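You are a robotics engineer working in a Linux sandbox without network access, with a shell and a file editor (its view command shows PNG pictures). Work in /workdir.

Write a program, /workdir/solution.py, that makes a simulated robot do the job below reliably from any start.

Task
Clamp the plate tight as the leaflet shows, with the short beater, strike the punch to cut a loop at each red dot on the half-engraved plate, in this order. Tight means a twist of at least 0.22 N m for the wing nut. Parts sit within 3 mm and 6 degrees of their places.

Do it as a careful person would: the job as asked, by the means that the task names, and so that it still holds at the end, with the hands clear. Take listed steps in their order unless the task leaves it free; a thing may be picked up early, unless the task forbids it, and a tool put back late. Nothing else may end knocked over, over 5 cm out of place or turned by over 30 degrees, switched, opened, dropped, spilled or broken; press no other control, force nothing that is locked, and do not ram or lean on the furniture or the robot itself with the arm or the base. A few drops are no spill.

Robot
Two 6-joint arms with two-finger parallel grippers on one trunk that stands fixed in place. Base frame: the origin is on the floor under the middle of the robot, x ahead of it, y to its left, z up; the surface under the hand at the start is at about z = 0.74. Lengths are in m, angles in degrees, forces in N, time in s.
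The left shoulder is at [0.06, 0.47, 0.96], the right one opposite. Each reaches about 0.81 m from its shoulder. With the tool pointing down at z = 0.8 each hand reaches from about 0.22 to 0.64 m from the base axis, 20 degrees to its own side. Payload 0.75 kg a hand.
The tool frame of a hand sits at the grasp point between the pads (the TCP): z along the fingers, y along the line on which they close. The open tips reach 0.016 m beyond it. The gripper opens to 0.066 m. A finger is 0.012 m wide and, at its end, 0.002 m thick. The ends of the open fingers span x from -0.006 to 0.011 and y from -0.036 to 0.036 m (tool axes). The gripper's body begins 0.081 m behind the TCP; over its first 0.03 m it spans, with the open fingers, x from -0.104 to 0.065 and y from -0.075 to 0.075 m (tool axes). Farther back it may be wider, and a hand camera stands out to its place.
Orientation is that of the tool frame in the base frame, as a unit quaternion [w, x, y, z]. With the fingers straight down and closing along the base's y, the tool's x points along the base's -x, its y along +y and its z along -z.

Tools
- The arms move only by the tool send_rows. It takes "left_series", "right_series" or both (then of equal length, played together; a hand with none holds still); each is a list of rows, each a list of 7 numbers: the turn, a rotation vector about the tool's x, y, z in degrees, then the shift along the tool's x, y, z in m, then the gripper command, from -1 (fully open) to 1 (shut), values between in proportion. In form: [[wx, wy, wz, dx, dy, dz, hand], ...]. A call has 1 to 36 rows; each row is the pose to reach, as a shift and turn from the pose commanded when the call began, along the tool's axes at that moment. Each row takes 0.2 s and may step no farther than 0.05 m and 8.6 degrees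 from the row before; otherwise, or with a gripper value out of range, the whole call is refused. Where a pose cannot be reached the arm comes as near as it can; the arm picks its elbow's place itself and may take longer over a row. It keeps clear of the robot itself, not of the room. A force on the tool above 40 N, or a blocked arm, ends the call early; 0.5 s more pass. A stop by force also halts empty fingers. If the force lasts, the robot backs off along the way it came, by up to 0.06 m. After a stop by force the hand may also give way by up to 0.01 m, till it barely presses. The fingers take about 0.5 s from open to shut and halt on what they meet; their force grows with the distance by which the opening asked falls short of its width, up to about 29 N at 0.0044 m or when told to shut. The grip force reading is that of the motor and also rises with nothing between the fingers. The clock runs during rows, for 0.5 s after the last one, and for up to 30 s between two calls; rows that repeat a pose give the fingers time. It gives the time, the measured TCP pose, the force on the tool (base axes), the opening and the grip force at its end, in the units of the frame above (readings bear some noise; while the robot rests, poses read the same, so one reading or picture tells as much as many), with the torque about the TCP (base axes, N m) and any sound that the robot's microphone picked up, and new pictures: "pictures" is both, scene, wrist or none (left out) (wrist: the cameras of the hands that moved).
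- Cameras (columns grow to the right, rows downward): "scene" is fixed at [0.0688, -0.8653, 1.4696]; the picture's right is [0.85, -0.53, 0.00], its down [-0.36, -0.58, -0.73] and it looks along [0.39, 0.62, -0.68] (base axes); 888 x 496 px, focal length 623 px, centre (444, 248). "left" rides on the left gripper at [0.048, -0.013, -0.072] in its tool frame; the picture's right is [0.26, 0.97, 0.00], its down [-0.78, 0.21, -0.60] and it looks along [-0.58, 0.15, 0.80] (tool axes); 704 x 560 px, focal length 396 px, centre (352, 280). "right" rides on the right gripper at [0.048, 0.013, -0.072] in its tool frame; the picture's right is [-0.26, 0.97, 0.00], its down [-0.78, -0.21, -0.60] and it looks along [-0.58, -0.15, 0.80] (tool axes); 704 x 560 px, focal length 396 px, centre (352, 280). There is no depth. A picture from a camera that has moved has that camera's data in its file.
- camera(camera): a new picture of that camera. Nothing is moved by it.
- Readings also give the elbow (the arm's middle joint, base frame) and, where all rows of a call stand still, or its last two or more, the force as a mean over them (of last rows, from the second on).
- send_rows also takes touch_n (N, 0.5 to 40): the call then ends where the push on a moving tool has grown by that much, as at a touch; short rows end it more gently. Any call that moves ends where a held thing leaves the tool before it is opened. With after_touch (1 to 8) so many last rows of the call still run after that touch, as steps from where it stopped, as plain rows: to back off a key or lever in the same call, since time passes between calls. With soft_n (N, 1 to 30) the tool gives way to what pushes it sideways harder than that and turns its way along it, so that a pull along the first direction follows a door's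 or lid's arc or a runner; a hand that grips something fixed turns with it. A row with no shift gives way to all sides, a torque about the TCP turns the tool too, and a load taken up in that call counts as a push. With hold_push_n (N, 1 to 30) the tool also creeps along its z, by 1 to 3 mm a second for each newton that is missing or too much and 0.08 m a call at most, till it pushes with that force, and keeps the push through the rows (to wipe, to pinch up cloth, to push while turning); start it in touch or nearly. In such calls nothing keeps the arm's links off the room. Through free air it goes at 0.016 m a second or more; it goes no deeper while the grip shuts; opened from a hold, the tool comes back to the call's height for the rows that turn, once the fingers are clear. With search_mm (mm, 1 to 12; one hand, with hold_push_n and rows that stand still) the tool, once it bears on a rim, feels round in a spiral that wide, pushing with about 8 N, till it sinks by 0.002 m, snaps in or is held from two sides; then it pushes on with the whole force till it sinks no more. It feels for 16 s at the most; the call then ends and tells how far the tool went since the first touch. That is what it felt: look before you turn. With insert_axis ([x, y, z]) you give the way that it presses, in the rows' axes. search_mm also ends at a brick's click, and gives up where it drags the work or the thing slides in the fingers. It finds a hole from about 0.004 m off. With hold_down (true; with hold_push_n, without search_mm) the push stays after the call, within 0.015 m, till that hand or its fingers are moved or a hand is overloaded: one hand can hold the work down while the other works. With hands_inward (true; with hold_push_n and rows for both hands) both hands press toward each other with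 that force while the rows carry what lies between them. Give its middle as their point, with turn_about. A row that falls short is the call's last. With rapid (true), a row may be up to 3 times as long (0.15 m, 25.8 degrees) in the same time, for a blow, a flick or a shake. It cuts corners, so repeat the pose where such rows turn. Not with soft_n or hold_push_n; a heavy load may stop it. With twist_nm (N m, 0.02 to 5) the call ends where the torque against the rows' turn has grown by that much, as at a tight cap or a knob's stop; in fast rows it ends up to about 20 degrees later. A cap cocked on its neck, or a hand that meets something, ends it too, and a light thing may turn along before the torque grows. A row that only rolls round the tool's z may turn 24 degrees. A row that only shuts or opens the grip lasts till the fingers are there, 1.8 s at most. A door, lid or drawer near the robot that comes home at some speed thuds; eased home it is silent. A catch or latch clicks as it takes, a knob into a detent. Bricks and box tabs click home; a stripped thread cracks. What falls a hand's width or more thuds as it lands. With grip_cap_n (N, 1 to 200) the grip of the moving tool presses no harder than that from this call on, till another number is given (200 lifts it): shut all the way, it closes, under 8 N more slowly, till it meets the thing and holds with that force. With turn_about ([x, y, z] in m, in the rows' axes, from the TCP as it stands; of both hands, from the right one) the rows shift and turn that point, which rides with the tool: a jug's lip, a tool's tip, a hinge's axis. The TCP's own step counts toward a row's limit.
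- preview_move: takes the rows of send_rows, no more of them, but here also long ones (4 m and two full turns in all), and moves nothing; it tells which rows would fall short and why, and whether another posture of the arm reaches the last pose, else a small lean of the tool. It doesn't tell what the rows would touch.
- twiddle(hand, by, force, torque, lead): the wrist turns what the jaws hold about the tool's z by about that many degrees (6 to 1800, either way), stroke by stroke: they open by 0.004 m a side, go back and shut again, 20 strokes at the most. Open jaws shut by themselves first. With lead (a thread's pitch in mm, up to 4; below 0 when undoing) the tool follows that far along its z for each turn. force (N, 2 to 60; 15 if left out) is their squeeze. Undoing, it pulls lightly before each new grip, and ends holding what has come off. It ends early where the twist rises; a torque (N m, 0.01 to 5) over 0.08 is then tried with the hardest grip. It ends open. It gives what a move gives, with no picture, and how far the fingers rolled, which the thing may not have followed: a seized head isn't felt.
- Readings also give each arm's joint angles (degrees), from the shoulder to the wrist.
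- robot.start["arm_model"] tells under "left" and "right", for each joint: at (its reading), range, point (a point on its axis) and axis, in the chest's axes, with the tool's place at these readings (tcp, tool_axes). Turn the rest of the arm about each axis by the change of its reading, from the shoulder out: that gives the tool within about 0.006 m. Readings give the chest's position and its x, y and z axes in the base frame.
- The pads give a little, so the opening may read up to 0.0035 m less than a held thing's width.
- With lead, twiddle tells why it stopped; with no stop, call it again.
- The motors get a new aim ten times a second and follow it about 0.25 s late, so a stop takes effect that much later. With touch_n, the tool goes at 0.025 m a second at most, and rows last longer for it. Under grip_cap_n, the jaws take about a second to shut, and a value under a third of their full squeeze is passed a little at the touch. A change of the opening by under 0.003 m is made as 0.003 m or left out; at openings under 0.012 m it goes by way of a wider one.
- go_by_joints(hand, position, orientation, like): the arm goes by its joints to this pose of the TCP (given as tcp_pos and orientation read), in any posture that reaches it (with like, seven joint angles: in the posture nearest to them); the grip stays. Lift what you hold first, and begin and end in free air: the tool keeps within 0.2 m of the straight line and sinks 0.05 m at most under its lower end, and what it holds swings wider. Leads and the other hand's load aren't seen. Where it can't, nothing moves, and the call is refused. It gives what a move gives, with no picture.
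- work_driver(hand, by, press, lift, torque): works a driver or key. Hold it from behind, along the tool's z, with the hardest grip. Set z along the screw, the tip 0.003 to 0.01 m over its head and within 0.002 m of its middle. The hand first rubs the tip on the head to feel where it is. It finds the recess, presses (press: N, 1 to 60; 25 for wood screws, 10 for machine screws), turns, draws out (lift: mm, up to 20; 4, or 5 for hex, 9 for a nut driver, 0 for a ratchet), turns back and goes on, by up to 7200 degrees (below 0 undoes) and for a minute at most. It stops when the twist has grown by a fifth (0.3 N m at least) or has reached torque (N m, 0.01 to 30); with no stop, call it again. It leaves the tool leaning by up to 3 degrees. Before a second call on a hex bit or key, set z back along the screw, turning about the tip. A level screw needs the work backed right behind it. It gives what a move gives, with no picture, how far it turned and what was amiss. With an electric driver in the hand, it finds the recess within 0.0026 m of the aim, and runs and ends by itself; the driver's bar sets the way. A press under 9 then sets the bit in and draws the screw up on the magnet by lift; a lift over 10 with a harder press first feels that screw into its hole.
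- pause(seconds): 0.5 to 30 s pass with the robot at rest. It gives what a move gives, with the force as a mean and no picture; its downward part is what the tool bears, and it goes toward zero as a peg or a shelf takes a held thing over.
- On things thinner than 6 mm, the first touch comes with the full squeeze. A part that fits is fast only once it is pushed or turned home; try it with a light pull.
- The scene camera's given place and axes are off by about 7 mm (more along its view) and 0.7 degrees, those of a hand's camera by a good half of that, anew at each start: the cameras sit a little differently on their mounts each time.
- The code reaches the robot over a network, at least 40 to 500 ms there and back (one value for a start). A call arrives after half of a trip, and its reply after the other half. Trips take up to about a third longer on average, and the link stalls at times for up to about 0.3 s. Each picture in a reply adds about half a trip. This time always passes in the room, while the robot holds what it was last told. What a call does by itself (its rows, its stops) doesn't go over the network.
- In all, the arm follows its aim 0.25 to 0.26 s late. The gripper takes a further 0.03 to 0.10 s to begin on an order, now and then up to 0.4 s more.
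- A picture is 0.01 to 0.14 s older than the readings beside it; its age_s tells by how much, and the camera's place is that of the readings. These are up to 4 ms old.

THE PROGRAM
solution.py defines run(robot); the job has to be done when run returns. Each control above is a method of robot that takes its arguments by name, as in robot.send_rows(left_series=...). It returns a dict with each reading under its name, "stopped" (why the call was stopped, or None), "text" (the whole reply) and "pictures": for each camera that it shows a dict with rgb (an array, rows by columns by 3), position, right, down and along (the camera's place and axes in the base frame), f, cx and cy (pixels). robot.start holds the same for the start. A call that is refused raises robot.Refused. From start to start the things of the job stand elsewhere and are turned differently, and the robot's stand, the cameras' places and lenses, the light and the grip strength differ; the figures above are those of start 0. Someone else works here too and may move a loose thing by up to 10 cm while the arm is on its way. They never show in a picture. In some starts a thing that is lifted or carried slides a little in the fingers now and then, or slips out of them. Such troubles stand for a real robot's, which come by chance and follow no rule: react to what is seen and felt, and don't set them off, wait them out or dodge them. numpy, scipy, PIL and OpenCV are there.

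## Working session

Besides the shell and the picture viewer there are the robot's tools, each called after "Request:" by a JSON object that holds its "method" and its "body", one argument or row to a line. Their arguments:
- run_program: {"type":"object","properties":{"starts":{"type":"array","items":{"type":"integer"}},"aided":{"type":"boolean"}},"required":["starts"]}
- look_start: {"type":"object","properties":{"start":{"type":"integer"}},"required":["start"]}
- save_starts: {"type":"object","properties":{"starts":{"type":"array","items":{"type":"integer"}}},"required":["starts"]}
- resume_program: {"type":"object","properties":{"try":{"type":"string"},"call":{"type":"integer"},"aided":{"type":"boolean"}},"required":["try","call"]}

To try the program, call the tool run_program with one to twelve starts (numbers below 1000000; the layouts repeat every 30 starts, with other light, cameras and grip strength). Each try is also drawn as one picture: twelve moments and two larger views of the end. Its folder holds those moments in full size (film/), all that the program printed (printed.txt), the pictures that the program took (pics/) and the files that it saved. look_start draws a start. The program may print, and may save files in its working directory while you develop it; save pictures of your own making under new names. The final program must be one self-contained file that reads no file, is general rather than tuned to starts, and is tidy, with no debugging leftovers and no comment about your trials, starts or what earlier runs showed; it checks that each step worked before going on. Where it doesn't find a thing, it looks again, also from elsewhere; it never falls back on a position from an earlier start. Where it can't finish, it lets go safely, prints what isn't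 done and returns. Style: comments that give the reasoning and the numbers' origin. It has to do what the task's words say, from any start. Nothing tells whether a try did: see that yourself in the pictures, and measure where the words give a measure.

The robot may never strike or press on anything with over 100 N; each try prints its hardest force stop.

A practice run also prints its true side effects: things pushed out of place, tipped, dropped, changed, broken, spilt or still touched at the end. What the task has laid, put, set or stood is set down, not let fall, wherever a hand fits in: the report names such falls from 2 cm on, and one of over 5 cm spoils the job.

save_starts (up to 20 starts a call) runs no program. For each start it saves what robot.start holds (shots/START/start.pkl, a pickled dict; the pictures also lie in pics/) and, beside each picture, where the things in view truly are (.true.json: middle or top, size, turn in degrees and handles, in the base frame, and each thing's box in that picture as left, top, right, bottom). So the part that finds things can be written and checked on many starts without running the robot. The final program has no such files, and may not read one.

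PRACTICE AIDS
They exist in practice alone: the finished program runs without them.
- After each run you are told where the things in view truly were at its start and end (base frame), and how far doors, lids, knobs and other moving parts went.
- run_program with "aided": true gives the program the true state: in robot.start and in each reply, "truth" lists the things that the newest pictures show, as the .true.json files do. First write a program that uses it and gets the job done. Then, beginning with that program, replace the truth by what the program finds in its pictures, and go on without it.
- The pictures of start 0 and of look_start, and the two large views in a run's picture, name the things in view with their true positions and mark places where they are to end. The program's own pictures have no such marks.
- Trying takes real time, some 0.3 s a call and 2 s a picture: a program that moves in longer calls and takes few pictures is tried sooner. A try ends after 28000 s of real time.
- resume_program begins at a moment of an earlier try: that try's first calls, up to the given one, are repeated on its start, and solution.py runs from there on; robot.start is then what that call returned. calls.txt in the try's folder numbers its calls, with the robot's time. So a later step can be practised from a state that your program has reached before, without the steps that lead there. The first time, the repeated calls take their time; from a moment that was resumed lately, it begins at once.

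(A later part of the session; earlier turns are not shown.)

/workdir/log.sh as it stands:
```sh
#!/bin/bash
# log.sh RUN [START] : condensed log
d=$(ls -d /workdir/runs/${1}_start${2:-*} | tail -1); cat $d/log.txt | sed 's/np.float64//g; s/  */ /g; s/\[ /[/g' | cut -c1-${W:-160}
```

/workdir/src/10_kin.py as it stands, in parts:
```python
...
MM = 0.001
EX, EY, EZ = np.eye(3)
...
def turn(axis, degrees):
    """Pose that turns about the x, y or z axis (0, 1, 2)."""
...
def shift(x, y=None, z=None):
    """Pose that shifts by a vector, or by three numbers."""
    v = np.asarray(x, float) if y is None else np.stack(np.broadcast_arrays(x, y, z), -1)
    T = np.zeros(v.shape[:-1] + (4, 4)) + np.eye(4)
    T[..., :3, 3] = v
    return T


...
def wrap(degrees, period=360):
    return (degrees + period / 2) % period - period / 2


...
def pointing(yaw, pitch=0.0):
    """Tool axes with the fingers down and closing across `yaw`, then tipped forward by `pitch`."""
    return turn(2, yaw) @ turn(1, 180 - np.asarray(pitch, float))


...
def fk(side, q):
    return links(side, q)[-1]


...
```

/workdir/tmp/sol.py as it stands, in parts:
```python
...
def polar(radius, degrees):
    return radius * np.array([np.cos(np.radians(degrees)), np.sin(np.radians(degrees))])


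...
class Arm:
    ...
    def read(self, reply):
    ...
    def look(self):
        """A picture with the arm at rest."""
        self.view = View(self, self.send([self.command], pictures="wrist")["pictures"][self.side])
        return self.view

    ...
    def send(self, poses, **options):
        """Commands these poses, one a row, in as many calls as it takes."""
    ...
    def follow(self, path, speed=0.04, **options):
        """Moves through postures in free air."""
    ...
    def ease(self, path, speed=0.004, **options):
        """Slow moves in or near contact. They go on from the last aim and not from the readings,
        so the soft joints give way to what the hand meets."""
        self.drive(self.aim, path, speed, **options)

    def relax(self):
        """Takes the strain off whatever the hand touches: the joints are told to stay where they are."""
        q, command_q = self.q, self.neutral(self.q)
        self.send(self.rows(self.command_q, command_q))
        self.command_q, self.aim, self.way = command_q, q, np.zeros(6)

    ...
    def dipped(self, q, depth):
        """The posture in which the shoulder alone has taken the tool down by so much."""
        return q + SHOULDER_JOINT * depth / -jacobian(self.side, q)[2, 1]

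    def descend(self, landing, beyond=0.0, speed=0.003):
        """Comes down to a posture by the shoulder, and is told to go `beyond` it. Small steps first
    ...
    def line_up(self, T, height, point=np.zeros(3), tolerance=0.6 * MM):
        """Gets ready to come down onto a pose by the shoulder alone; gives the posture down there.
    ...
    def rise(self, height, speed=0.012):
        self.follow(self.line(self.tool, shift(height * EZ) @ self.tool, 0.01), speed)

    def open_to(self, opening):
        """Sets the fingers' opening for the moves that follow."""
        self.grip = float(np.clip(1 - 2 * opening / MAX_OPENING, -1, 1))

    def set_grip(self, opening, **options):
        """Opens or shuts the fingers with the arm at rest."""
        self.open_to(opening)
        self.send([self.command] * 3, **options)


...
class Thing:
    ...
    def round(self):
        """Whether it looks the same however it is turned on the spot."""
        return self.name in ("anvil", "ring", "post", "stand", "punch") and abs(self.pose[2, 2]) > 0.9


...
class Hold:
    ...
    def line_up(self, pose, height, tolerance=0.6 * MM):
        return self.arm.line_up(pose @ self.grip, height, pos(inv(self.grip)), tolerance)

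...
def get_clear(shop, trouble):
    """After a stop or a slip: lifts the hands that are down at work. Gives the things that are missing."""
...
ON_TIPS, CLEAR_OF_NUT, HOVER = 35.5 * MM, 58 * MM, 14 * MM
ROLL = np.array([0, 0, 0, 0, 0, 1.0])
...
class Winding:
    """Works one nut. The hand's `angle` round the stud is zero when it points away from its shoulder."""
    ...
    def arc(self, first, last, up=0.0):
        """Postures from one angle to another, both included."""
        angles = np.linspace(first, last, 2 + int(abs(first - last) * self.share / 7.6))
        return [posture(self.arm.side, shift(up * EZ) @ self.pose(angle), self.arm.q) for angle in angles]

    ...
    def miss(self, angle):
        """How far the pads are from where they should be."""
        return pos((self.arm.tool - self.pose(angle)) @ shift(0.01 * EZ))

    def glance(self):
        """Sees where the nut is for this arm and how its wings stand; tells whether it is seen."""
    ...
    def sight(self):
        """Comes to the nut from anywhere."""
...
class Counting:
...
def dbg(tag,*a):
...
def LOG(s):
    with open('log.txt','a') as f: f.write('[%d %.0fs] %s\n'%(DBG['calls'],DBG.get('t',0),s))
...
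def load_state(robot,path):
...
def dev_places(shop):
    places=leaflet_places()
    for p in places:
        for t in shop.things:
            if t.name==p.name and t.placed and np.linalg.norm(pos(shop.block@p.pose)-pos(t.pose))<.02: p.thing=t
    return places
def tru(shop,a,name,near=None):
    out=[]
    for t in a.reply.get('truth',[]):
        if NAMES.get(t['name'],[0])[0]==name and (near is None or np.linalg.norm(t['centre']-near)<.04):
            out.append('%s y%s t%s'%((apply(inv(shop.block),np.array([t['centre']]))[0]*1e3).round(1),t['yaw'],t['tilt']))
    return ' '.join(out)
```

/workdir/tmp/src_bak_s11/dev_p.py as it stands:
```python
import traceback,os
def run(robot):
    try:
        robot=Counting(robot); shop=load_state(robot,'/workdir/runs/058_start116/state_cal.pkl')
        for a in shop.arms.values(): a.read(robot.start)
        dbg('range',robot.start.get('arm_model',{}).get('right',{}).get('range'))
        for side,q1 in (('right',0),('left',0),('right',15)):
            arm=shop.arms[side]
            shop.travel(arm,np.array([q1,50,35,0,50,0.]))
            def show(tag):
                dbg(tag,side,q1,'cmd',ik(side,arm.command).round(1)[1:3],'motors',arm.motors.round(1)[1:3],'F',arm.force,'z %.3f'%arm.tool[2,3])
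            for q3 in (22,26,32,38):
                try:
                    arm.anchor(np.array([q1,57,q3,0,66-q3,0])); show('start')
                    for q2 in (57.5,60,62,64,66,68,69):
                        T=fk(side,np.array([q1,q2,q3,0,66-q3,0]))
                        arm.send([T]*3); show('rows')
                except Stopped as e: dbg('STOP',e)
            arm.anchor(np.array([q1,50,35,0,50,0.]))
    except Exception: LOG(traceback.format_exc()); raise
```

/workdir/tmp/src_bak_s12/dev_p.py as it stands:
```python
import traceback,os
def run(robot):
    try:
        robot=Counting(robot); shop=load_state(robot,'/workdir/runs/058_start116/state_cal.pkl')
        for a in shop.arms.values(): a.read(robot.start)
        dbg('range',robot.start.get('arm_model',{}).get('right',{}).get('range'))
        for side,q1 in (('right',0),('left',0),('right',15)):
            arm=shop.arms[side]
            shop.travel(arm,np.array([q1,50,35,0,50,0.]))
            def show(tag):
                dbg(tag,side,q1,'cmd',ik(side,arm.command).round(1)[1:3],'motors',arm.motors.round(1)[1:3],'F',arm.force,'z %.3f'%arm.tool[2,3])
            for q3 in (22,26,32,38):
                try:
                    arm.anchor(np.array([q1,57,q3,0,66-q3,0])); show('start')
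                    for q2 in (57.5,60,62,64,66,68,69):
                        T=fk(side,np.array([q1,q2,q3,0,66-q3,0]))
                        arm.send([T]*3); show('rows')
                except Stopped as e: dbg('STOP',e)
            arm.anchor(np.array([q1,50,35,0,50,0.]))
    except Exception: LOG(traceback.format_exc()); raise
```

View /workdir/tmp/a.png

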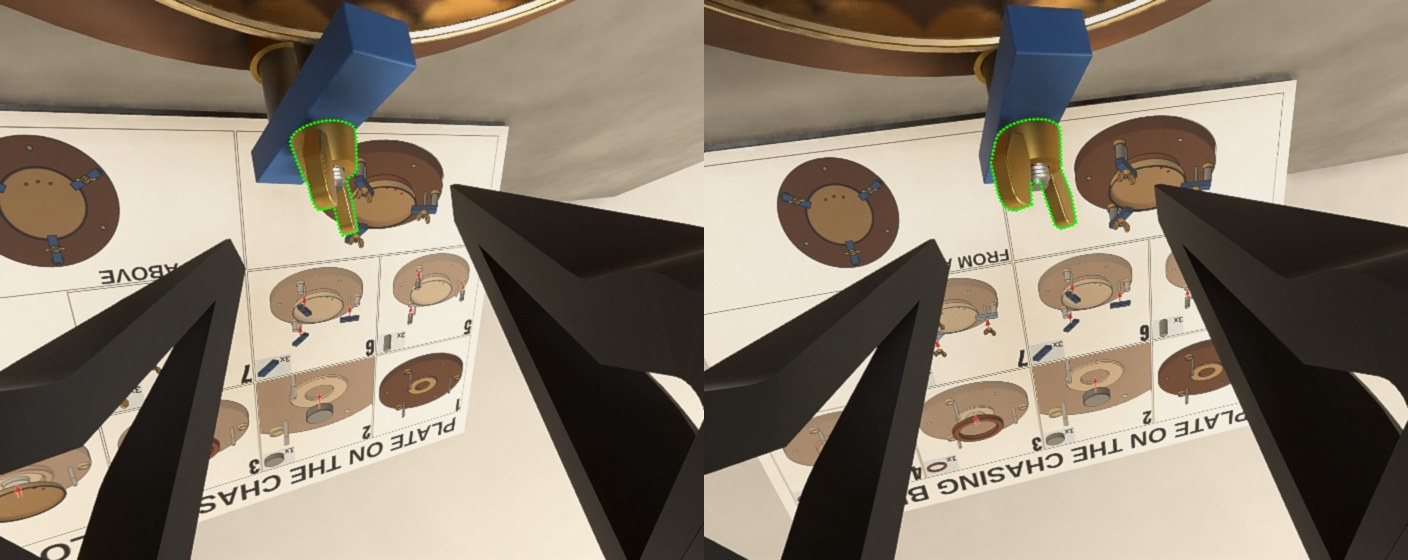

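```bash
cd /workdir; sed -n '148p' src/20_shapes.py; for s in 123 133 136 138 142 145 146 148; do echo == $s; W=220 ./log.sh 071 $s | awk '/STATE tight/{exit} /glance/{g=$0; sub(/.*lag /,"lag ",g); next} /grip (WING|tips)/{m=$4" "$5} /stroke 2[1-9]/{print m, $0 " || " g}' | sed 's/\[[-0-9. ]*\] y/y/g; s/ t0//g; s/\[[0-9]* [0-9]*s\] stroke//; s/#[0-9]*//; s/\[40.8[ 40.8]*\]//' | cut -c1-170 | tail -12; done
```

```text
WING = ((6.8, 2.5), (16.2, 6.4), (20.8, 14), (20.2, 21.7), (19.2, 24.2), (15.9, 25.5), (12, 24.6), (6.9, 11))
== 123
tips -65  24 False [0. -0.01] || lag -0 y59.0 y61.0 
tips 91  230 False [-0.01 0.02 0.04 -0.08 0.04 -0.04 0.02 0.01 0.02 -0. 0.04 -0.04] || lag 0 y51.0 y-58.0 
tips 45  259 False [-0.01 -0.02 -0.01 0.02 0.02 0.04] || lag 0 y-12.0 y2.0 
WING 44  2150 False [0.03 0.01 0. -0.05 0.01 -0.06] [3.9 3.9 3.9 3.9 3.9 3.9 3.9] || lag -2 y-102.0 y2.0 
tips 45  2238 False [0.03 0.03 0.03 0.08 0.09 0.13]  || lag 0 y168.0 y2.0 
WING 45  2285 True [0.22 0.22 0.3 0.31 0.27] [3.9 4.2 4.2 4.2 4.5 5.7] || lag -0 y83.0 y1.0 
tips 106  2212 False [-0.01 0.01 0.04 0.07 0.06 0.09 0.17 0.14 0.18] [40.2 40.2 39.6 39.6 39.6 39. 38.7 38.7 38.7 38.7] || lag 1 y-130.0 y-57.0 t1 
tips 100  2270 True [0.28 0.08 0.28 0.21 0.03 -0.08] [40.2 40.8 40.8 40.8 40.8 40.5 38.4] || lag -4 y44.0 y-58.0 
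tips 82  2263 True [0.23 0.32] [39. 39.3 38.7] || lag -0 y27.0 y-59.0 
tips 105  2199 False [0.02 -0.01 -0.05 -0.04 -0.01 0.06 0.17 0.33 0.15 0.19] [40.2 39.9 39.9 39.6 39.6 39.6 39.6 39.6 39.9 40.2 40.5] || lag 0 y-146.0 y61.0 
tips 103  2215 False [0.2 0.26 0.53] [39.6 40.5 39.9 39.9] || lag 13 y32.0 y61.0 
== 133
tips 90  299 False [-0.03 0.01 0.06 0.04 -0.05 -0. 0.04 0.01 -0.01 -0.04 -0.04 0.04] || lag -0 y50.0 y-119.0 
tips 45  290 False [-0.01 0.04 0.02 0.07 0.02 0.06] || lag -3 y-85.0 y2.0 
WING 45  2178 False [-0.06 0.02 -0.06 -0.01 0.15 0.22] [3.9 3.9 3.9 3.9 3.9 3.9 3.9] || lag 1 y-176.0 y2.0 
tips 45  2221 False [0.16 0.15 0.38] [40.6 40.6 40.6 40.6] || lag -0 y97.0 y2.0 
tips 90  2143 False [0.03 -0.05 -0.05 0.02 0.05 0.09] || lag -0 y-44.0 y121.0 
tips 105  2249 False [0.01 0.09 0.1 0.19 0.16 0.21 0.21 0.26 0.3 0.41] [40. 40. 40. 40. 40. 40. 40. 40. 40. 40. 40.] || lag 0 y136.0 y121.0 
tips 105  2189 False [0.06 0.07 0.05 0.16 0.4 ] [39.2 39.2 38.6 38.6 38.6 38.6] || lag 0 y-129.0 y-118.0 
== 136
tips 91  2128 False [-0.02 0. -0.08 -0.05 -0.02 -0.02] || lag 0 y40.0 y62.0 
tips 45  264 False [-0.05 0.01 -0.06 0.04 0.02 0.1 ] || lag 0 y-8.0 y2.0 
WING 45  2154 False [-0.03 -0.09 -0.03 0.1 0.07 0.07] [3.8 3.8 3.8 3.8 3.8 3.8 3.8] || lag -1 y-97.0 y2.0 
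tips 45  2229 True [0.04 0.11 0.22 0.3 0.08 -0.1 -0.2 ] [40.6 40.6 40.6 40.6 40.6 40.3 39.2 36.4] || lag 2 y173.0 y2.0 
tips 13  2249 True [0.24 0.25 0.23 0.01 -0.14] [39.9 40.6 40.6 40.6 39.5 37.8] || lag 27 y125.0 y2.0 
tips 8  2229 False [0.18 0.41] [39.9 40.6 40.6] || lag 1 y119.0 y2.0 
tips 90  2138 False [0.01 -0. -0.02 0.03 0.02 0.02] || lag -0 y-48.0 y-58.0 
tips 105  2252 False [-0. 0.06 0.08 0.11 0.22 0.18 0.25 0.29 0.29 0.36] [39.2 39.2 39.2 39.2 39.2 39.2 39.2 39.2 39.2 39.5 39.5] || lag -0 y132.0 y-58.0 
tips 105  2245 False [0.01 0.05 -0.03 0.04 0.17 0.17 0.33 0.34 0.41] [38.1 38.1 38.1 38.1 38.1 38.1 38.1 38.1 38.1 38.5] || lag 0 y-140.0 y62.0 
== 138
tips 90  297 False [0.01 0. -0.04 -0.02 0.03 0.03 0.03 0.07 -0.03 -0.04 -0.01 0.04] || lag -1 y47.0 y-119.0 
tips 45  252 False [-0.11 0.01 -0.05 0.05 0.02 0.06] || lag 0 y-3.0 y-178.0 
WING 43  2142 False [0.04 -0.02 0. -0.03 -0.01 -0.01] || lag -3 y-94.0 y-178.0 
tips 45  2209 False [0.01 0.06 0.06 0.25 0.36] [40.6 40.6 40.6 40.6 40.6 40.6] || lag -0 y177.0 y-178.0 
tips 91  2148 False [0.03 -0.02 0.04 -0.01 -0.02 0.06 0.06] || lag 0 y-48.0 y-58.0 
tips 105  2245 False [0.02 0.1 0.1 0.09 0.21 0.22 0.26 0.36] [39.4 39.4 39.4 39.4 39.4 39.4 39.4 39.4 39.4] || lag -0 y131.0 y-58.0 
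tips 105  2249 False [-0.02 -0.01 0.03 0.02 0.07 0.13 0.23 0.2 0.26 0.35 0.45] [40.1 40.1 40.1 40.1 40.1 40.1 40.1 40.1 40.1 40.1 40.1 40.1] || lag 0 y-134.0 y-119.0 
== 142
tips 90  2101 False [-0.01 -0. 0.02 0.04 -0.01 0.07] || lag 1 y51.0 y62.0 
WING 45  219 False [0.09 0.02 -0.1 -0.05 -0.06 -0.05] || lag 2 y4.0 y-178.0 
tips 45  2111 False [0.01 -0.03 -0.03 0.03 -0.01 0.02] || lag -1 y-85.0 y-178.0 
WING 45  2200 False [-0.02 -0.04 -0. 0.02 0.02 0.12] [4. 4. 4. 4. 4. 4. 4.] || lag 0 y-176.0 y-178.0 
tips 45  2266 False [0.11 0.12 0.15 0.3 0.38]  || lag 1 y96.0 y-179.0 
tips 90  2137 False [-0.07 0.04 0.01 0.02 0.02 0.05] || lag -0 y-45.0 y-58.0 
tips 105  2197 False [0.07 0.2 0.21 0.22 0.29 0.41] [39.8 39.8 39.8 39.8 39.8 39.8 40. ] || lag -0 y135.0 y-58.0 
tips 105  2237 False [0. -0.03 0.08 0.06 0.12 0.12 0.18 0.33 0.38] [39.5 39.5 39.5 39.5 39.5 39.5 39.5 39.5 39.5 39.5] || lag 0 y-129.0 y62.0 
== 145
tips 44  258 False [-0.03 -0.01 -0.06 0.07 0.04 0.03] || lag -0 y-4.0 y-179.0 
WING 45  2148 False [-0.03 -0.04 -0.08 0.04 0.09 0.08] || lag -1 y-93.0 y-179.0 
tips 45  2231 True [0.07 0.09 0.1 0.19 -0.01 -0.07] [40.9 40.9 40.9 40.9 40.9 40.3 39.5] || lag 1 y178.0 y-179.0 
tips 6  2216 False [0.45] [39.8 39.8] || lag 1 y124.0 y-177.0 
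tips 90  2133 False [0.02 0.01 -0.01 -0.02 0.05 0.06] || lag 0 y-48.0 y122.0 
tips 105  2208 False [0.07 0.14 0.22 0.27 0.3 0.33 0.39] [39.8 39.8 39.8 39.8 39.8 40. 40.3 40.3] || lag -0 y131.0 y122.0 
tips 105  2228 True [-0.03 0.04 0.22 0.21 0.16 0.24 0.13 0.15] [40. 40. 40. 40.3 40.6 40.9 40.9 40.9 39.5] || lag 0 y-134.0 y62.0 
tips 37  2224 True [0.19 0.2 0.08 0.18] [40.3 40.9 40.9 40. 38.6] || lag -1 y159.0 y62.0 
tips 35  2226 True [0.2 0.2 0.12 -0.02] [40. 40.9 40.9 40.3 38.9] || lag -1 y157.0 y62.0 
tips 34  2226 True [0.2 0.14 0.14 0.05] [40. 40.9 40.9 40.3 38.6] || lag -1 y156.0 y62.0 
tips 33  2234 True [0.16 0.17 0.03] [40.3 40.9 40.6 36.1] || lag -1 y155.0 y62.0 
tips 31  2229 True [0.2 0.24 0.13 0.08] [40. 40.9 40.9 40.3 38.9] || lag -1 y154.0 y62.0 
== 146
tips 45  2166 False [0.01 0.03 -0.01 0.01 -0.01 0.04] [40.6 40.6 40.6 40.6 40.6 40.6 40.6] || lag 5 y105.0 y1.0 
tips -22  2189 False [0.01 0.04] [40.3 40.3 39. ] || lag -0 y16.0 y1.0 
WING 27  2264 True [0.12 0.01 0.17 0.07 0.17] [4.8 4.2 3.8 3.8 5.1 5.8] || lag -4 y-11.0 y0.0 
WING -34  2263 False [0.03] [4.5 5.8] || lag 1 y-72.0 y-1.0 
tips 45  2273 True [-0.1] [40.6 38.4] || lag 5 y-75.0 y-1.0 
tips 45  2274 True [-0.17] [40.6 39. ] || lag 14 y-76.0 y-1.0 
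tips 45  2274 True [-0.07] [40.6 38.7] || lag 15 y-76.0 y-1.0 
tips 45  2291 True [-0.19 -0.14] [40.6 40. 37.1] || lag 13 y-76.0 y-1.0 
tips 45  2298 True [0.32 -0.09 -0.08] [40.6 40.6 40. 38.4] || lag 24 y-83.0 y-1.0 
tips 105  2171 False [0.01 0.02 0. 0.04 0.07 0.04 0.1 0.13] [40. 40. 40. 40. 40. 40. 40. 40. 40.] || lag 0 y-40.0 y123.0 t1 
tips 90  2279 True [0.16 0.17 0.21 0.18 0.27 0.26 0.3 0.19 0.29 0.12 0.04] [40. 40. 40. 40. 40. 40. 40.3 40.6 40.6 40.6 40.3 39. ] || lag -0 y125.0 y123.0 
tips 105  2182 False [-0.01 0.01 0.03 0.08 0.1 0.21 0.35] [40. 40. 39.7 39.7 39.7 39.7 39.7 39.7] || lag 0 y-132.0 y-119.0 
== 148
WING 9  2235 True [0.23] [3.9 6.2] || lag 14 y51.0 y5.0 
WING 9  2236 True [0.18] [3.9 6.4] || lag 0 y51.0 y4.0 
WING 8  2236 True [0.22] [3.9 6.2] || lag 14 y50.0 y4.0 
WING 8  2236 True [0.15] [3.9 6.2] || lag 14 y50.0 y4.0 
WING 7  2237 True [0.18] [3.9 6.2] || lag 14 y49.0 y4.0 
WING 7  2238 True [0.17] [3.9 6.2] || lag 14 y49.0 y4.0 
WING 6  2238 True [0.27] [3.9 5.9] || lag 14 y48.0 y5.0 t1 
tips 90  2140 False [-0.03 -0.03 0.02 0.01 -0.03 0.01] || lag -0 y-49.0 y-60.0 
tips 105  2261 False [0.03 0.12 0.07 0.13 0.16 0.25 0.2 0.29 0.28 0.4 ] [39.8 39.8 39.8 39.8 39.8 39.8 39.8 40.3 40.6 40.6 40.6] || lag -0 y132.0 y-60.0 
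tips 104  2266 True [0.02 0.05 0.1 0.03 0.12 0.18 0.11 0.08 0.16 0.22 0.26 0.07 0.03] [40.3 40.3 40.3 40.3 40.3 40.3 40.3 40.9 40.9 40.9 40.9 40.9 40.3 39.2] || lag 0 y-1
tips -21  2269 True [0.2 0.25 0.08 -0.08] [40. 40.9 40.9 40.3 38.9] || lag 0 y101.0 y59.0 
tips -22  2260 False [0.33 0.3 0.41] [39.8 40.3 40.6 40.6] || lag 0 y99.0 y59.0 
```

```bash
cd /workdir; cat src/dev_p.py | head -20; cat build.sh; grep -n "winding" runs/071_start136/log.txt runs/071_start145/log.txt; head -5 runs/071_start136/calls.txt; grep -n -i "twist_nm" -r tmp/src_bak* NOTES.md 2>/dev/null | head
```

```text
import traceback,os
def one(r,n):
    return next((t for t in r.get('truth',[]) if n in t['name']),None)
# dx dy swing mid beyond
TRIALS=[(0,0,.16,.08,.058),(0,0,.16,.08,.04),(0,0,.16,.08,.025),(0,0,.12,.06,.03),(0,0,.22,.09,.05),(0,0,.22,.11,.03),
        (-12,0,.16,.08,.058),(-20,0,.16,.08,.058),(18,0,.16,.08,.058),(0,-12,.16,.08,.058),(0,12,.16,.08,.058),(-14,-10,.16,.08,.058)]
def run(robot):
    try:
        robot=Counting(robot)
        shop=load_state(robot,'/workdir/runs/071_start136/state_tight.pkl')
        for a in shop.arms.values(): a.read(robot.start)
        c=Chasing(shop)
        c.take_punch(); c.punch.carry(shift(c.dots[0] + 0.03 * EZ) @ c.holding.end); c.mind_punch(); c.take_beater()
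        c.bias=np.array([3,-2,-2.5])*MM
        spots=apply(c.plate.pose,np.array([[*polar(r,a),PLATE_FLOOR] for r,As in ((58,(150,165,180,195,210)),(40,(145,168,192,215)),(24,(140,180,220))) for a in As])*MM)
        c.mind_punch(*[shift(s)@c.holding.end for s in spots[[0,2,4,10]]])
        c.post=np.array([20.46,25.17,111.63,103.55,29.44,53.19])
        for spot,(dx,dy,swing,mid,beyond) in zip(spots,TRIALS):
            hold,arm=c.punch,c.punch.arm
#!/bin/bash
# build.sh [dev files...]
cd /workdir; cat src/[0-9]*.py > solution.py
if [ $# -gt 0 ]; then cat src/dev_util.py >> solution.py; for f in "$@"; do cat src/dev_$f.py >> solution.py; done; fi
cat src/[0-9]*.py src/dev_util.py > tmp/sol.py
python3 -m py_compile solution.py && echo built $(wc -l < solution.py)
runs/071_start136/log.txt:327:[557 1237s] winding right 90 1 44
runs/071_start136/log.txt:328:[557 1237s] winding left 180 0 0
runs/071_start136/log.txt:329:[557 1237s] winding right 180 0 0
runs/071_start145/log.txt:286:[472 924s] winding right 90 1 44
runs/071_start145/log.txt:287:[472 924s] winding left 180 0 0
runs/071_start145/log.txt:288:[472 924s] winding right 180 0 0
1 2.5 s go_by_joints
2 3.9 s go_by_joints
3 8.1 s send_rows
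4 9.0 s send_rows
5 12.2 s send_rows
```

```bash
cd /workdir; cp src/dev_p.py tmp/dev_p_blows.py; cat > src/dev_p.py <<'EOF'
import traceback,os
def rd(a):
    M=np.array(a.reply[a.side+'_ft_torque']); return '%.2f/%.2f/%.1f'%(-a.twist,M[2],a.opening*1e3)
def yaw(w):
    w.arm.look(); return tru(w.shop,w.arm,'nut',w.nut.middle)[-12:]+' strap'+tru(w.shop,w.arm,'strap',w.nut.middle)[-12:]
def seat(w,start,opening):
    arm=w.arm; arm.open_to(CLEAR_OF_NUT)
    if w.share or abs(w.miss(w.angle)).max()>4*MM:
        arm.follow(w.arc(w.angle,start,HOVER+8*MM)+[arm.dipped(w.arc(start,start)[0],-HOVER)],0.03)
        arm.descend(arm.line_up(w.pose(start),HOVER-2*MM,0.01*EZ,1.5*MM),speed=0.006)
    else: w.roll(start-w.angle)
    arm.set_grip(opening); LOG('seated %.0f %s %s'%(start,rd(arm),(w.miss(start)*1e3).round(1)))
def near(w):
    arm=w.arm
    def grip(lam,lo):
        w.glance(); a=wrap(w.wings-w.outward-90+lam-lo-90,180)+lo+90; seat(w,a,26*MM); return a
    def undo(deg):
        while deg>5:
            a=grip(-65,-130); d=min(deg+20,130-a); w.roll(d); deg-=d-20; w.wings+=d-20; LOG('undone %.0f %s %s'%(d,rd(arm),yaw(w))); arm.relax(); arm.set_grip(CLEAR_OF_NUT)
    w.sight(); seat(w,20,CLEAR_OF_NUT); undo(150)
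    a=grip(65,-30); out=[]; a0=a
    while a>-135:
        w.roll(-6); a-=6; out.append('%.0f:%s'%(a0-w.angle,rd(arm)))
        if -arm.twist>.5: break
    LOG('steps '+' '.join(out)+' '+yaw(w))
    for k in range(3): arm.send([arm.command]*8); LOG('rest '+rd(arm))
    w.wings-=a0-a-20; arm.relax(); arm.set_grip(CLEAR_OF_NUT)
    for nm,sp in ((.15,3),(.22,3),(.3,3),(.3,8),(.4,3)):
        undo(120)
        for k in range(3):
            a=grip(65,-30); n=int(min((a+135)/sp,72)); stop=None; y=yaw(w)
            try:
                poses=list(fk(arm.side,arm.command_q-ROLL*sp*np.arange(1,n+1)[:,None])); cq=arm.command_q-ROLL*sp*n
                arm.send(poses,twist_nm=nm); arm.command_q=cq; arm.aim=arm.q
            except Stopped as s: stop=str(s)
            LOG('twist_nm %.2f sp %d from %s went %.0f %s %s %s'%(nm,sp,y,a-w.angle,rd(arm),stop,yaw(w)))
            w.wings-=a-w.angle-20; arm.follow([arm.q]); arm.set_grip(CLEAR_OF_NUT)
            if stop: break
    arm.rise(.04)
def far(w):
    arm=w.arm; pose0=Winding.pose
    def pose(angle,grip):
        out,up,depth=np.array(grip)*MM; rest=angle-np.clip(angle,-45,45); r=np.radians(rest)
        roll=np.degrees(np.arctan2(np.sin(r),np.cos(r)*np.cos(np.radians(w.slant))))
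        return (shift(*w.stud,w.foot+up)@shift(*-polar(out,w.outward+angle),0)@pointing(w.outward+angle-rest,w.slant)@turn(2,-roll)@shift(0,0,-depth))
    def go(a,b,step,tag,most=.55):
        out=[]; up=0.
        for x in np.linspace(a,b,int(abs(a-b)/step)+2)[1:]:
            up=np.clip(up-0.6*w.miss(a)[2],-2*MM,6*MM); arm.ease(w.arc(a,x,up)[1:],0.02); a=x; out.append('%.0f:%s'%(w.angle,rd(arm)))
            if arm.reply[arm.side+'_ft_torque'][2]>most: break
        LOG(tag+' '+' '.join(out)+' '+yaw(w)); dbg('pic',arm.view); arm.relax(); arm.set_grip(CLEAR_OF_NUT); w.wings=w.outward+w.angle+(0 if 'both' in tag else 90); w.sight()
    def wings(): return wrap(w.wings-w.outward-44,180)+44
    w.sight()
    TIPS,BOTH,FORK=(0,21.5,5),(2,22,8),(0,21.5,5)
    w.pose=lambda a:pose(a,TIPS); a=wings()-90-15; seat(w,a,ON_TIPS); go(a,45,15,'undo tips')
    w.pose=lambda a:pose(a,BOTH); a=max(wrap(wings(),180),-55); seat(w,a,0); go(a,45,15,'undo both')
    a=wings(); seat(w,a,0); go(a,-58,8,'tighten both')
    w.pose=lambda a:pose(a,TIPS); a=min(wings()-90+15,55); seat(w,a,ON_TIPS); go(a,a-25,8,'tighten tips')
    a=min(wings()-90+60,55); seat(w,a,30*MM); go(a,-45,8,'tighten fork',.45)
    w.pose=lambda a:pose(a,BOTH); LOG('wings %.0f'%wings())
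    if wings()<60: a=min(wings(),45); seat(w,a,0); go(a,-45,8,'load both',.6)
    arm.rise(.04)
def run(robot):
    robot=Counting(robot)
    shop=load_state(robot,'/workdir/runs/071_start136/state_tight.pkl')
    for a in shop.arms.values(): a.read(robot.start)
    places=dev_places(shop); straps,nuts=([p for p in places if p.name==n] for n in ('strap','nut'))
    for k,f in ((2,near),(0,far)):
        try:
            w=Winding(shop,nuts[k].thing,straps[k]); w.turned=2200; f(w)
        except Exception as e:
            LOG(traceback.format_exc()); w.arm.open_to(CLEAR_OF_NUT); get_clear(shop,e)
EOF
./build.sh p; grep -n "^def wrap" -A4 src/10_kin.py; grep -n "^def pointing" -A5 src/*.py
```

```text
built 3107
100:def wrap(degrees, period=360):
101-    return (degrees + period / 2) % period - period / 2
102-
103-
104-def about(point, T):
src/10_kin.py:109:def pointing(yaw, pitch=0.0):
src/10_kin.py-110-    """Tool axes with the fingers down and closing across `yaw`, then tipped forward by `pitch`."""
src/10_kin.py-111-    return turn(2, yaw) @ turn(1, 180 - np.asarray(pitch, float))
src/10_kin.py-112-
src/10_kin.py-113-
src/10_kin.py-114-# ----------------------------------------------------------------------------------------------
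```

Request:
{"method": "resume_program", "body": {
  "try": "071_start136",
  "call": 1361,
  "aided": true
}}

```text
start 136: the program ran to its end; ended at 2775 s after 136 calls; force stops 0; side effects: none; picture: runs/076_start136/film.png
truly, at the start (base frame, m): round anvil middle [0.371, 0.39, 0.749], turned 174.0 degrees; leather ring middle [0.623, 0.205, 0.749], turned -98.0 degrees; half-engraved plate middle [0.411, 0.251, 0.754], turned -94.0 degrees; heel post middle [0.403, -0.368, 0.76], turned -153.0 degrees; clamp strap middle [0.328, -0.203, 0.746], turned 63.0 degrees; heel post middle [0.544, -0.303, 0.76], turned -145.0 degrees; clamp strap middle [0.68, -0.453, 0.746], turned 30.0 degrees; heel post middle [0.491, -0.26, 0.76], turned 122.0 degrees; clamp strap middle [0.558, -0.244, 0.746], turned 16.0 degrees; wing nut middle [0.409, -0.273, 0.747], turned -95.0 degrees; wing nut middle [0.345, -0.314, 0.747], turned 66.0 degrees; wing nut middle [0.649, -0.228, 0.747], turned -144.0 degrees; short beater middle [0.456, -0.495, 0.762], turned -38.0 degrees
truly, at the end (base frame, m): leather ring middle [0.506, -0.061, 0.779], turned -98.0 degrees; half-engraved plate middle [0.505, -0.061, 0.796], turned -91.0 degrees; clamp strap middle [0.452, 0.034, 0.816], turned -59.0 degrees; heel post middle [0.641, -0.06, 0.79], turned 150.0 degrees; clamp strap middle [0.451, -0.153, 0.816], turned 59.0 degrees; heel post middle [0.437, -0.177, 0.79], turned 23.0 degrees; clamp strap middle [0.613, -0.06, 0.816], turned 3.0 degrees; wing nut middle [0.451, 0.034, 0.835], turned 17.0 degrees; wing nut middle [0.613, -0.06, 0.835], turned 130.0 degrees; wing nut middle [0.451, -0.154, 0.835], turned 135.0 degrees; short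 beater middle [0.456, -0.495, 0.762], turned -38.0 degrees; leaflet middle [0.827, -0.011, 0.873], turned -88.0 degrees; teal punch middle [0.616, 0.345, 0.806], turned -114.0 degrees; punch stand middle [0.618, 0.347, 0.761], turned -114.0 degrees
trouble: stopped in row 8 (right hand): the held thing left the tool; the commanded pose is now the measured one
```

```bash
cd /workdir; W=1500 ./log.sh 076 | grep -v "line_up\|descend\|\] strap\|anchor" | sed 's/\[[-0-9. ]*\] y/y/g; s/ t0//g'
```

```text
[1361 2565s] winding right 180 0 0
[1363 2568s] glance nut m0.95/74 [0.62 -0.82 -0.72] lag -0 y99.0 y60.0 #138
[1371 2578s] seated 20 -0.00/0.00/58.1 [0.8 0.5 0.6]
[1372 2579s] glance nut m0.83/88 [-0.26 -0.11 -0.65] lag -0 y99.0 y60.0 #139
[1374 2584s] seated -95 -0.01/-0.02/25.9 [0.6 1. -0.6]
[1376 2587s] undone 170 -0.05/-0.07/24.8 ] y-113.0 strap.9] y60.0
[1379 2590s] glance nut m0.81/88 [-0.36 0.45 -0.58] lag -2 y-113.0 y60.0 #140
[1381 2594s] seated 3 0.02/0.01/25.9 [0.3 1.3 -1.4]
[1405 2621s] steps 6:0.03/0.04/25.9 12:0.05/0.06/25.9 18:0.04/0.04/25.9 24:0.02/0.03/26.2 30:0.05/0.05/26.2 36:0.05/0.06/26.2 42:0.08/0.09/26.2 48:0.08/0.08/26.2 54:0.02/0.02/26.2 60:0.01/0.00/26.2 66:0.06/0.05/26.2 72:0.09/0.08/26.2 78:0.10/0.08/26.2 84:0.09/0.10/25.5 90:0.09/0.08/26.2 96:0.08/0.07/26.2 102:0.11/0.12/26.2 108:0.11/0.10/26.2 114:0.15/0.17/26.2 119:0.21/0.22/26.6 125:0.22/0.22/26.6 132:0.23/0.23/26.6 137:0.25/0.24/26.6 9] y136.0 strap.9] y59.0
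[1406 2623s] rest 0.15/0.15/26.2
[1407 2626s] TEXT stopped in row 8 (right hand): the held thing left the tool; the commanded pose is now the measured one
[1407 2626s] Traceback (most recent call last):
 File "solution.py", line 3105, in run
 w=Winding(shop,nuts[k].thing,straps[k]); w.turned=2200; f(w)
 ~^^^
 File "solution.py", line 3061, in near
 for k in range(3): arm.send([arm.command]*8); LOG('rest '+rd(arm))
 ~~~~~~~~^^^^^^^^^^^^^^^^^
 File "solution.py", line 720, in send
 self.call(self.robot.send_rows, **{self.side + "_series": rows.tolist()}, **options)
 ~~~~~~~~~^^^^^^^^^^^^^^^^^^^^^^^^^^^^^^^^^^^^^^^^^^^^^^^^^^^^^^^^^^^^^^^^^^^^^^^^^^^
 File "solution.py", line 698, in call
 raise (Lost if "left the tool" in self.reply["stopped"] else Stopped)(self.reply["stopped"])
<run_path>.Lost: stopped in row 8 (right hand): the held thing left the tool; the commanded pose is now the measured one

[1407 2626s] TROUBLE stopped in row 8 (right hand): the held thing left the tool; the commanded pose is now the measured one
[1411 2632s] winding right 90 1 44
[1413 2640s] glance nut m0.90/93 [-0.11 -1.22 -0.35] lag 0 y117.0 y3.0 #141
[1417 2648s] seated -26 -0.08/-0.12/39.9 [-1.4 -0.1 -4.1]
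[1423 2658s] undo tips -13:-0.26/-0.51/39.9 1:-0.17/-0.13/39.9 16:0.02/-0.23/39.9 31:0.08/-0.21/39.9 45:0.08/-0.19/39.9 ] y-173.0 strap5.9] y2.0
[1423 2658s] pic #142
[1427 2664s] glance nut m0.98/92 [0.21 0.13 -0.15] lag 16 y-173.0 y2.0 #143
[1431 2672s] seated -29 0.11/0.00/6.6 [-1.3 0.1 0.3]
[1437 2683s] undo both -15:0.01/-0.20/3.8 0:0.01/-0.05/3.8 16:-0.02/-0.09/3.8 30:0.02/-0.05/3.8 45:-0.13/-0.15/3.8 9] y-98.0 strap5.9] y2.0
[1437 2683s] pic #144
[1441 2690s] glance nut m0.91/91 [-0.93 -0.68 0.21] lag -0 y-98.0 y2.0 #145
[1446 2697s] seated 45 -0.05/-0.14/6.3 [0.3 -1.2 -0. ]
[1460 2717s] tighten both 37:-0.03/0.29/3.8 29:-0.05/0.29/3.8 21:-0.05/0.34/3.8 13:-0.08/0.23/3.8 5:-0.12/0.13/3.5 -3:-0.00/0.07/3.8 -11:-0.01/0.00/3.8 -19:-0.00/0.11/3.8 -27:-0.03/0.10/3.8 -35:0.03/0.17/3.8 -42:0.04/0.16/3.8 -51:0.16/0.15/3.8 -58:0.26/0.00/4.2 9] y166.0 strap5.9] y2.0
[1460 2717s] pic #146
[1464 2727s] glance nut m0.87/103 [0.21 0.48 -0.3 ] lag 9 y166.0 y2.0 #147
[1472 2738s] seated 55 0.09/0.20/39.9 [-0.9 0.7 -1.8]
[1477 2744s] tighten tips 50:0.33/0.01/39.5 43:0.35/0.35/39.5 37:0.35/0.37/39.5 31:0.37/0.37/39.5 9] y138.0 strap5.9] y2.0
[1477 2744s] pic #148
[1481 2750s] glance nut m0.84/92 [0.64 0.43 -0.11] lag -20 y137.0 y2.0 #149
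[1486 2758s] seated 55 0.03/-0.11/30.1 [0.2 -0.7 -0.8]
[1492 2767s] tighten fork 47:0.05/-0.08/30.1 39:0.03/0.23/30.4 32:0.11/0.38/31.5 24:0.15/0.41/31.5 17:0.17/0.50/31.1 9] y130.0 strap5.9] y3.0
[1492 2767s] pic #150
[1496 2773s] glance nut m0.81/93 [-0.02 -0.11 -0.58] lag -14 y130.0 y3.0 #151
[1496 2773s] wings 93
```

```bash
cd /workdir; python3 - <<'EOF'
s=open('src/dev_p.py').read()
a=s.index("    w.sight(); seat(w,20,CLEAR_OF_NUT); undo(150)"); b=s.index("    for nm,sp in")
s=s[:a]+"    w.sight(); seat(w,20,CLEAR_OF_NUT)\n"+s[b:]
s=s.replace("arm.relax(); arm.set_grip(CLEAR_OF_NUT)","free(arm)").replace("arm.follow([arm.q]); arm.set_grip(CLEAR_OF_NUT)","free(arm)")
s=s.replace("def seat(","""def free(arm):
    for k in range(3):
        with contextlib.suppress(Lost): arm.set_grip(CLEAR_OF_NUT); break
    arm.follow([arm.q])
def seat(""")
s=s.replace("((.15,3),(.22,3),(.3,3),(.3,8),(.4,3))","((.1,3),(.15,3),(.22,3),(.3,3),(.22,8),(.4,3))")
s=s.replace("    w.arm.look(); return","    with contextlib.suppress(Lost): w.arm.look()\n    return")
a=s.index("    w.pose=lambda a:pose(a,TIPS); a=wings()-90-15"); b=s.index("def run(robot)")
s=s[:a]+'''    def stop(a,b,nm,tag):
        st=None; y=yaw(w)
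        try: arm.ease(w.arc(a,b,0.001)[1:],0.008,twist_nm=nm)
        except Stopped as e: st=str(e)[:90]
        LOG('%s twist_nm %.2f from %s went %.0f..%.0f %s %s %s'%(tag,nm,y,a,w.angle,rd(arm),st,yaw(w))); ang=w.angle; free(arm); w.wings=w.outward+ang+(0 if 'both' in tag else 90); w.sight(); return st
    w.pose=lambda a:pose(a,TIPS); a=wings()-90-15; seat(w,a,ON_TIPS); go(a,45,30,'undo tips')
    w.pose=lambda a:pose(a,BOTH); a=max(wrap(wings(),180),-55); seat(w,a,0); go(a,45,30,'undo both')
    for nm in (.1,.1,.15,.15,.22,.22,.3,.3,.3,.4,.4,.4):
        x=wings()
        if x<53: w.pose=lambda a:pose(a,BOTH); a=min(x,45); seat(w,a,0); stop(a,-58,nm,'both')
        elif x>100: w.pose=lambda a:pose(a,TIPS); a=min(x-90+20,55); seat(w,a,ON_TIPS); stop(a,-30,nm,'tips')
        else: w.pose=lambda a:pose(a,FORK); a=min(x-90+60,55); seat(w,a,30*MM); stop(a,-10,nm,'fork')
    arm.rise(.04)
'''+s[b:]
open('src/dev_p.py','w').write(s)
EOF
./build.sh p
```

```text
built 3110
```

Request:
{"method": "resume_program", "body": {
  "try": "071_start136",
  "call": 1361,
  "aided": true
}}

```text
start 136: the program ran to its end; ended at 3371 s after 326 calls; force stops 0; side effects: none; picture: runs/077_start136/film.png
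truly, at the start (base frame, m): round anvil middle [0.371, 0.39, 0.749], turned 174.0 degrees; leather ring middle [0.623, 0.205, 0.749], turned -98.0 degrees; half-engraved plate middle [0.411, 0.251, 0.754], turned -94.0 degrees; heel post middle [0.403, -0.368, 0.76], turned -153.0 degrees; clamp strap middle [0.328, -0.203, 0.746], turned 63.0 degrees; heel post middle [0.544, -0.303, 0.76], turned -145.0 degrees; clamp strap middle [0.68, -0.453, 0.746], turned 30.0 degrees; heel post middle [0.491, -0.26, 0.76], turned 122.0 degrees; clamp strap middle [0.558, -0.244, 0.746], turned 16.0 degrees; wing nut middle [0.409, -0.273, 0.747], turned -95.0 degrees; wing nut middle [0.345, -0.314, 0.747], turned 66.0 degrees; wing nut middle [0.649, -0.228, 0.747], turned -144.0 degrees; short beater middle [0.456, -0.495, 0.762], turned -38.0 degrees
truly, at the end (base frame, m): leather ring middle [0.506, -0.061, 0.779], turned -98.0 degrees; half-engraved plate middle [0.505, -0.061, 0.796], turned -91.0 degrees; heel post middle [0.438, 0.057, 0.79], turned -78.0 degrees; clamp strap middle [0.452, 0.034, 0.816], turned -59.0 degrees; heel post middle [0.641, -0.06, 0.79], turned 150.0 degrees; clamp strap middle [0.451, -0.155, 0.816], turned 60.0 degrees; heel post middle [0.437, -0.177, 0.79], turned 24.0 degrees; clamp strap middle [0.612, -0.06, 0.816], turned 2.0 degrees; wing nut middle [0.451, 0.034, 0.835], turned 17.0 degrees; wing nut middle [0.613, -0.06, 0.835], turned 121.0 degrees; wing nut middle [0.451, -0.154, 0.84], turned 168.0 degrees; short beater middle [0.456, -0.495, 0.762], turned -38.0 degrees; leaflet middle [0.827, -0.011, 0.873], turned -88.0 degrees; teal punch middle [0.616, 0.345, 0.806], turned -114.0 degrees; punch stand middle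 [0.618, 0.347, 0.761], turned -114.0 degrees
trouble: stopped in row 4 (right hand): the held thing left the tool; the commanded pose is now the measured one
```

```bash
cd /workdir; W=400 ./log.sh 077 | grep -v "line_up\|descend\|\] strap\|anchor\|glance\|pic" | sed 's/\[[-0-9. ]*\] y/y/g; s/ t0//g; s/[.0-9]*\] y/y/g; s/; the commanded.*one//'
```

```text
[1361 2565s] winding right 180 0 0
[1370 2577s] seated 20 -0.03/-0.04/58.1 [0.5 0.6 0.4]
[1373 2582s] seated -95 -0.01/-0.01/25.9 [0.4 1. -0.3]
[1375 2586s] undone 140 -0.02/-0.02/24.8 y-144.0 strapy60.0
[1380 2592s] seated -28 -0.02/-0.03/25.5 [0.8 0.6 -1. ]
[1383 2604s] twist_nm 0.10 sp 3 from y-144.0 strapy60.0 went -105 -0.07/-0.07/25.9 None y-114.0 strapy60.0
[1388 2611s] seated 2 0.02/0.03/25.9 [1.3 0.8 -3. ]
[1392 2625s] twist_nm 0.10 sp 3 from y-114.0 strapy60.0 went -134 -0.09/-0.09/25.9 None y-49.0 strapy60.0
[1401 2638s] seated 66 -0.02/0.00/25.9 [-2.7 -0.5 -2.2]
[1405 2651s] twist_nm 0.10 sp 3 from y-49.0 strapy60.0 went -106 -0.04/-0.05/26.2 None y-18.0 strapy60.0
[1422 2719s] seated -32 0.00/0.02/26.2 [-5. 3.1 -12.5]
[1424 2722s] undone 140 -0.04/-0.04/26.2 y-24.0 strapy60.0 t1
[1428 2731s] ADRIFT right 0.03 [-0.77 1.09 -1.85 -1.47 1.33 60.45] [38. 35. 76. -1. 68. -31.]
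[1438 2747s] seated 92 0.00/-0.01/26.2 [-0.6 2.2 -1.4]
[1442 2756s] twist_nm 0.15 sp 3 from y-3.0 strapy60.0 went -82 -0.05/-0.05/26.2 None y-3.0 strapy60.0
[1447 2765s] seated 113 0.02/0.02/26.6 [-3. 4.1 -3. ]
[1451 2784s] twist_nm 0.15 sp 3 from y-3.0 strapy60.0 went -61 -0.06/-0.06/25.9 None y178.0 strapy60.0
[1455 2796s] ADRIFT right 0.03 [1.77 1.07 -0.4 -2.47 1.99 156.12] [41. 35. 77. -2. 69. 42.]
[1464 2815s] seated 114 0.01/0.00/25.9 [-0.8 0.5 -1.3]
[1468 2824s] twist_nm 0.15 sp 3 from y148.0 strapy60.0 went -59 -0.07/-0.08/26.2 None y162.0 strapy60.0
[1473 2834s] seated -32 0.03/0.04/26.2 [0.3 -1.3 -2.7]
[1475 2837s] undone 140 -0.04/-0.03/26.2 y-43.0 strapy60.0
[1480 2845s] seated 73 -0.01/0.00/26.2 [-2.5 1.9 -4. ]
[1484 2863s] twist_nm 0.22 sp 3 from y-43.0 strapy60.0 went -61 -0.06/-0.07/26.2 None y124.0 strapy60.0
[1493 2893s] ADRIFT right 0.008 [0.11 1.96 -0.94 -0.21 -0.5 121.14] [39. 36. 77. 0. 66. 61.]
[1500 2909s] seated 60 0.01/0.00/26.2 [-1.6 -1.1 -2. ]
[1504 2920s] twist_nm 0.22 sp 3 from y124.0 strapy60.0 went -112 -0.08/-0.08/26.2 None y162.0 strapy60.0
[1511 2946s] ADRIFT right 0.008 [-0.14 2.33 -2.62 1.48 8.13 80.01] [41. 36. 75. -4. 75. -14.]
[1517 2959s] seated 98 -0.06/-0.06/26.2 [-3.2 -1.9 -1.8]
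[1521 2969s] twist_nm 0.22 sp 3 from y164.0 strapy60.0 went -79 -0.02/-0.02/26.6 None y168.0 strapy60.0
[1526 2985s] ADRIFT right 0.03 [4.18 -1.34 3.87 -10.76 -0.06 145.21] [43. 33. 81. -11. 67. 171.]
[1533 3000s] seated -26 -0.04/-0.04/26.6 [-1.7 1.1 0.6]
[1535 3004s] undone 140 -0.10/-0.08/25.2 y-74.0 strapy60.0
[1540 3011s] seated 42 -0.02/-0.02/25.9 [0.2 -1.5 -0.8]
[1544 3023s] twist_nm 0.30 sp 3 from y-74.0 strapy60.0 went -130 -0.05/-0.06/26.2 None y-19.0 strapy60.0
[1549 3031s] seated 97 0.04/0.04/26.9 [4.6 -5.6 -3.2]
[1553 3043s] twist_nm 0.30 sp 3 from y-36.0 strapy60.0 went -75 -0.08/-0.09/26.2 None y-17.0 strapy60.0
[1559 3066s] ADRIFT right 0.01 [0.71 2.27 -6.95 -3.95 12.13 141.28] [40. 36. 71. -4. 79. 42.]
[1565 3082s] seated 99 -0.03/-0.04/26.2 [-3.4 -2.3 -2.8]
[1569 3091s] twist_nm 0.30 sp 3 from y-17.0 strapy60.0 went -75 -0.05/-0.05/26.2 None y-15.0 strapy60.0
[1574 3108s] ADRIFT right 0.03 [1.77 0.54 0.55 -5.68 2.99 144.49] [41. 34. 78. -6. 70. 174.]
[1582 3124s] seated -29 -0.00/0.01/26.2 [1.3 -0.2 -2.6]
[1584 3127s] undone 140 -0.00/-0.02/26.2 y102.0 strapy60.0
[1589 3135s] seated 38 0.02/0.01/26.2 [1.4 -1. -4. ]
[1592 3142s] twist_nm 0.22 sp 8 from y102.0 strapy60.0 went -135 0.00/0.01/25.9 None y167.0 strapy60.0
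[1607 3186s] seated 103 -0.05/-0.06/25.9 [0.1 -2.7 -1.3]
[1610 3192s] twist_nm 0.22 sp 8 from y144.0 strapy60.0 went -70 0.00/-0.01/25.9 None y164.0 strapy60.0
[1615 3200s] seated 100 -0.04/-0.05/25.9 [-3.3 -1.6 -3.6]
[1618 3209s] twist_nm 0.22 sp 8 from y164.0 strapy60.0 went -70 -0.08/-0.07/25.9 None y-14.0 strapy60.0
[1623 3225s] ADRIFT right 0.03 [-0.21 0.92 -5.1 -4.21 12.39 149.3 ] [39. 35. 72. -4. 80. 178.]
[1630 3241s] seated -29 0.02/0.01/25.9 [-0.1 1.2 -0.1]
[1632 3244s] undone 140 -0.04/-0.06/26.2 y102.0 strapy60.0
[1637 3251s] seated 37 -0.01/-0.01/26.2 [-0.3 1. -1.7]
[1641 3264s] twist_nm 0.40 sp 3 from y102.0 strapy60.0 went -135 -0.04/-0.03/26.2 None y162.0 strapy60.0
[1646 3271s] seated 97 0.06/0.05/26.2 [0.1 1.1 -3.6]
[1650 3283s] twist_nm 0.40 sp 3 from y143.0 strapy60.0 went -75 -0.08/-0.08/26.6 None y167.0 strapy60.0
[1656 3306s] ADRIFT right 0.01 [0.54 1.21 -3.82 -1.92 7.95 142.21] [39. 35. 74. -3. 75. 40.]
[1663 3324s] seated 103 -0.02/-0.03/25.5 [-2.3 0.8 -2.7]
[1667 3332s] twist_nm 0.40 sp 3 from y167.0 strapy60.0 went -72 -0.08/-0.08/25.9 None y168.0 strapy60.0
[1670 3340s] ADRIFT right 0.012 [-2.36 2.86 -7.03 2.74 10.19 140.23] [39. 35. 68. -2. 83. -28.]
[1670 3340s] winding right 90 1 44
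[1680 3358s] seated -26 -0.05/-0.12/39.5 [-2.4 -0.5 -2.4]
[1683 3365s] TEXT stopped in row 4 (right hand): the held thing left the tool
[1683 3365s] Traceback (most recent call last):
 File "solution.py", line 3108, in run
 w=Winding(shop,nuts[k].thing,straps[k]); w.turned=2200; f(w)
 ~^^^
 File "solution.py", line 3093, in far
 w.pose=lambda a:pose(a,TIPS); a=wings()-90-15; seat(w,a,ON_TIPS); go(a,45,30,'undo tips')
 ~~^^^^^^^^^^^^^^^^^^^^^
 File "solution.py", line 3082, in go
 up=np.clip(up-0.6*w.miss(a)[2],-2*MM,6*MM); arm.ease(w.arc(a,x,up)[1:],0.02); a=x; out.append('%.0f:%s'%(w.angle,rd(arm)))
 ~~~~~~~~^^^^^^^^^^^^^^^^^^^^^^^^
 File "solution.py", line 784, in ease
 self.drive(self.aim, path, speed, **options)
 ~~~~~~~~~~^^^^^^^^^^^^^^^^^^^^^^^^^^^^^^^^^^
 File "solution.py", line 762, in drive
 self.send(poses[1:] + poses[-1:] * hold, **options)
 ~~~~~~~~~^^^^^^^^^^^^^^^^^^^^^^^^^^^^^^^^^^^^^^^^^^
 File "solution.py", line 720, in send
 self.call(self.robot.send_rows, **{self.side + "_series": rows.tolist()}, **options)
 ~~~~~~~~~^^^^^^^^^^^^^^^^^^^^^^^^^^^^^^^^^^^^^^^^^^^^^^^^^^^^^^^^^^^^^^^^^^^^^^^^^^^
 File "solution.py", line 698, in call
 raise (Lost if "left the tool" in self.reply["stopped"] else Stopped)(self.reply["stopped"])
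<run_path>.Lost: stopped in row 4 (right hand): the held thing left the tool

[1683 3365s] TROUBLE stopped in row 4 (right hand): the held thing left the tool
```

```bash
cd /workdir; python3 - <<'EOF'
s=open('src/dev_p.py').read()
s=s.replace("arm.command_q-ROLL*sp*np","arm.command_q+ROLL*sp*np").replace("cq=arm.command_q-ROLL*sp*n","cq=arm.command_q+ROLL*sp*n")
s=s.replace("up=np.clip(up-0.6*w.miss(a)[2],-2*MM,6*MM); arm.ease(w.arc(a,x,up)[1:],0.02); a=x;","up=np.clip(up-0.6*w.miss(a)[2],-2*MM,6*MM)\n            with contextlib.suppress(Lost): arm.ease(w.arc(a,x,up)[1:],0.02)\n            a=x;")
s=s.replace("go(a,45,30,","go(a,45,15,")
s=s.replace("    w.pose=lambda a:pose(a,BOTH); a=max(wrap","    if wings()<125 and wings()>60: a=wings()-90-15; seat(w,a,ON_TIPS); go(a,45,15,'undo tips')\n    w.pose=lambda a:pose(a,BOTH); a=max(wrap")
open('src/dev_p.py','w').write(s)
EOF
./build.sh p
```

```text
built 3113
```

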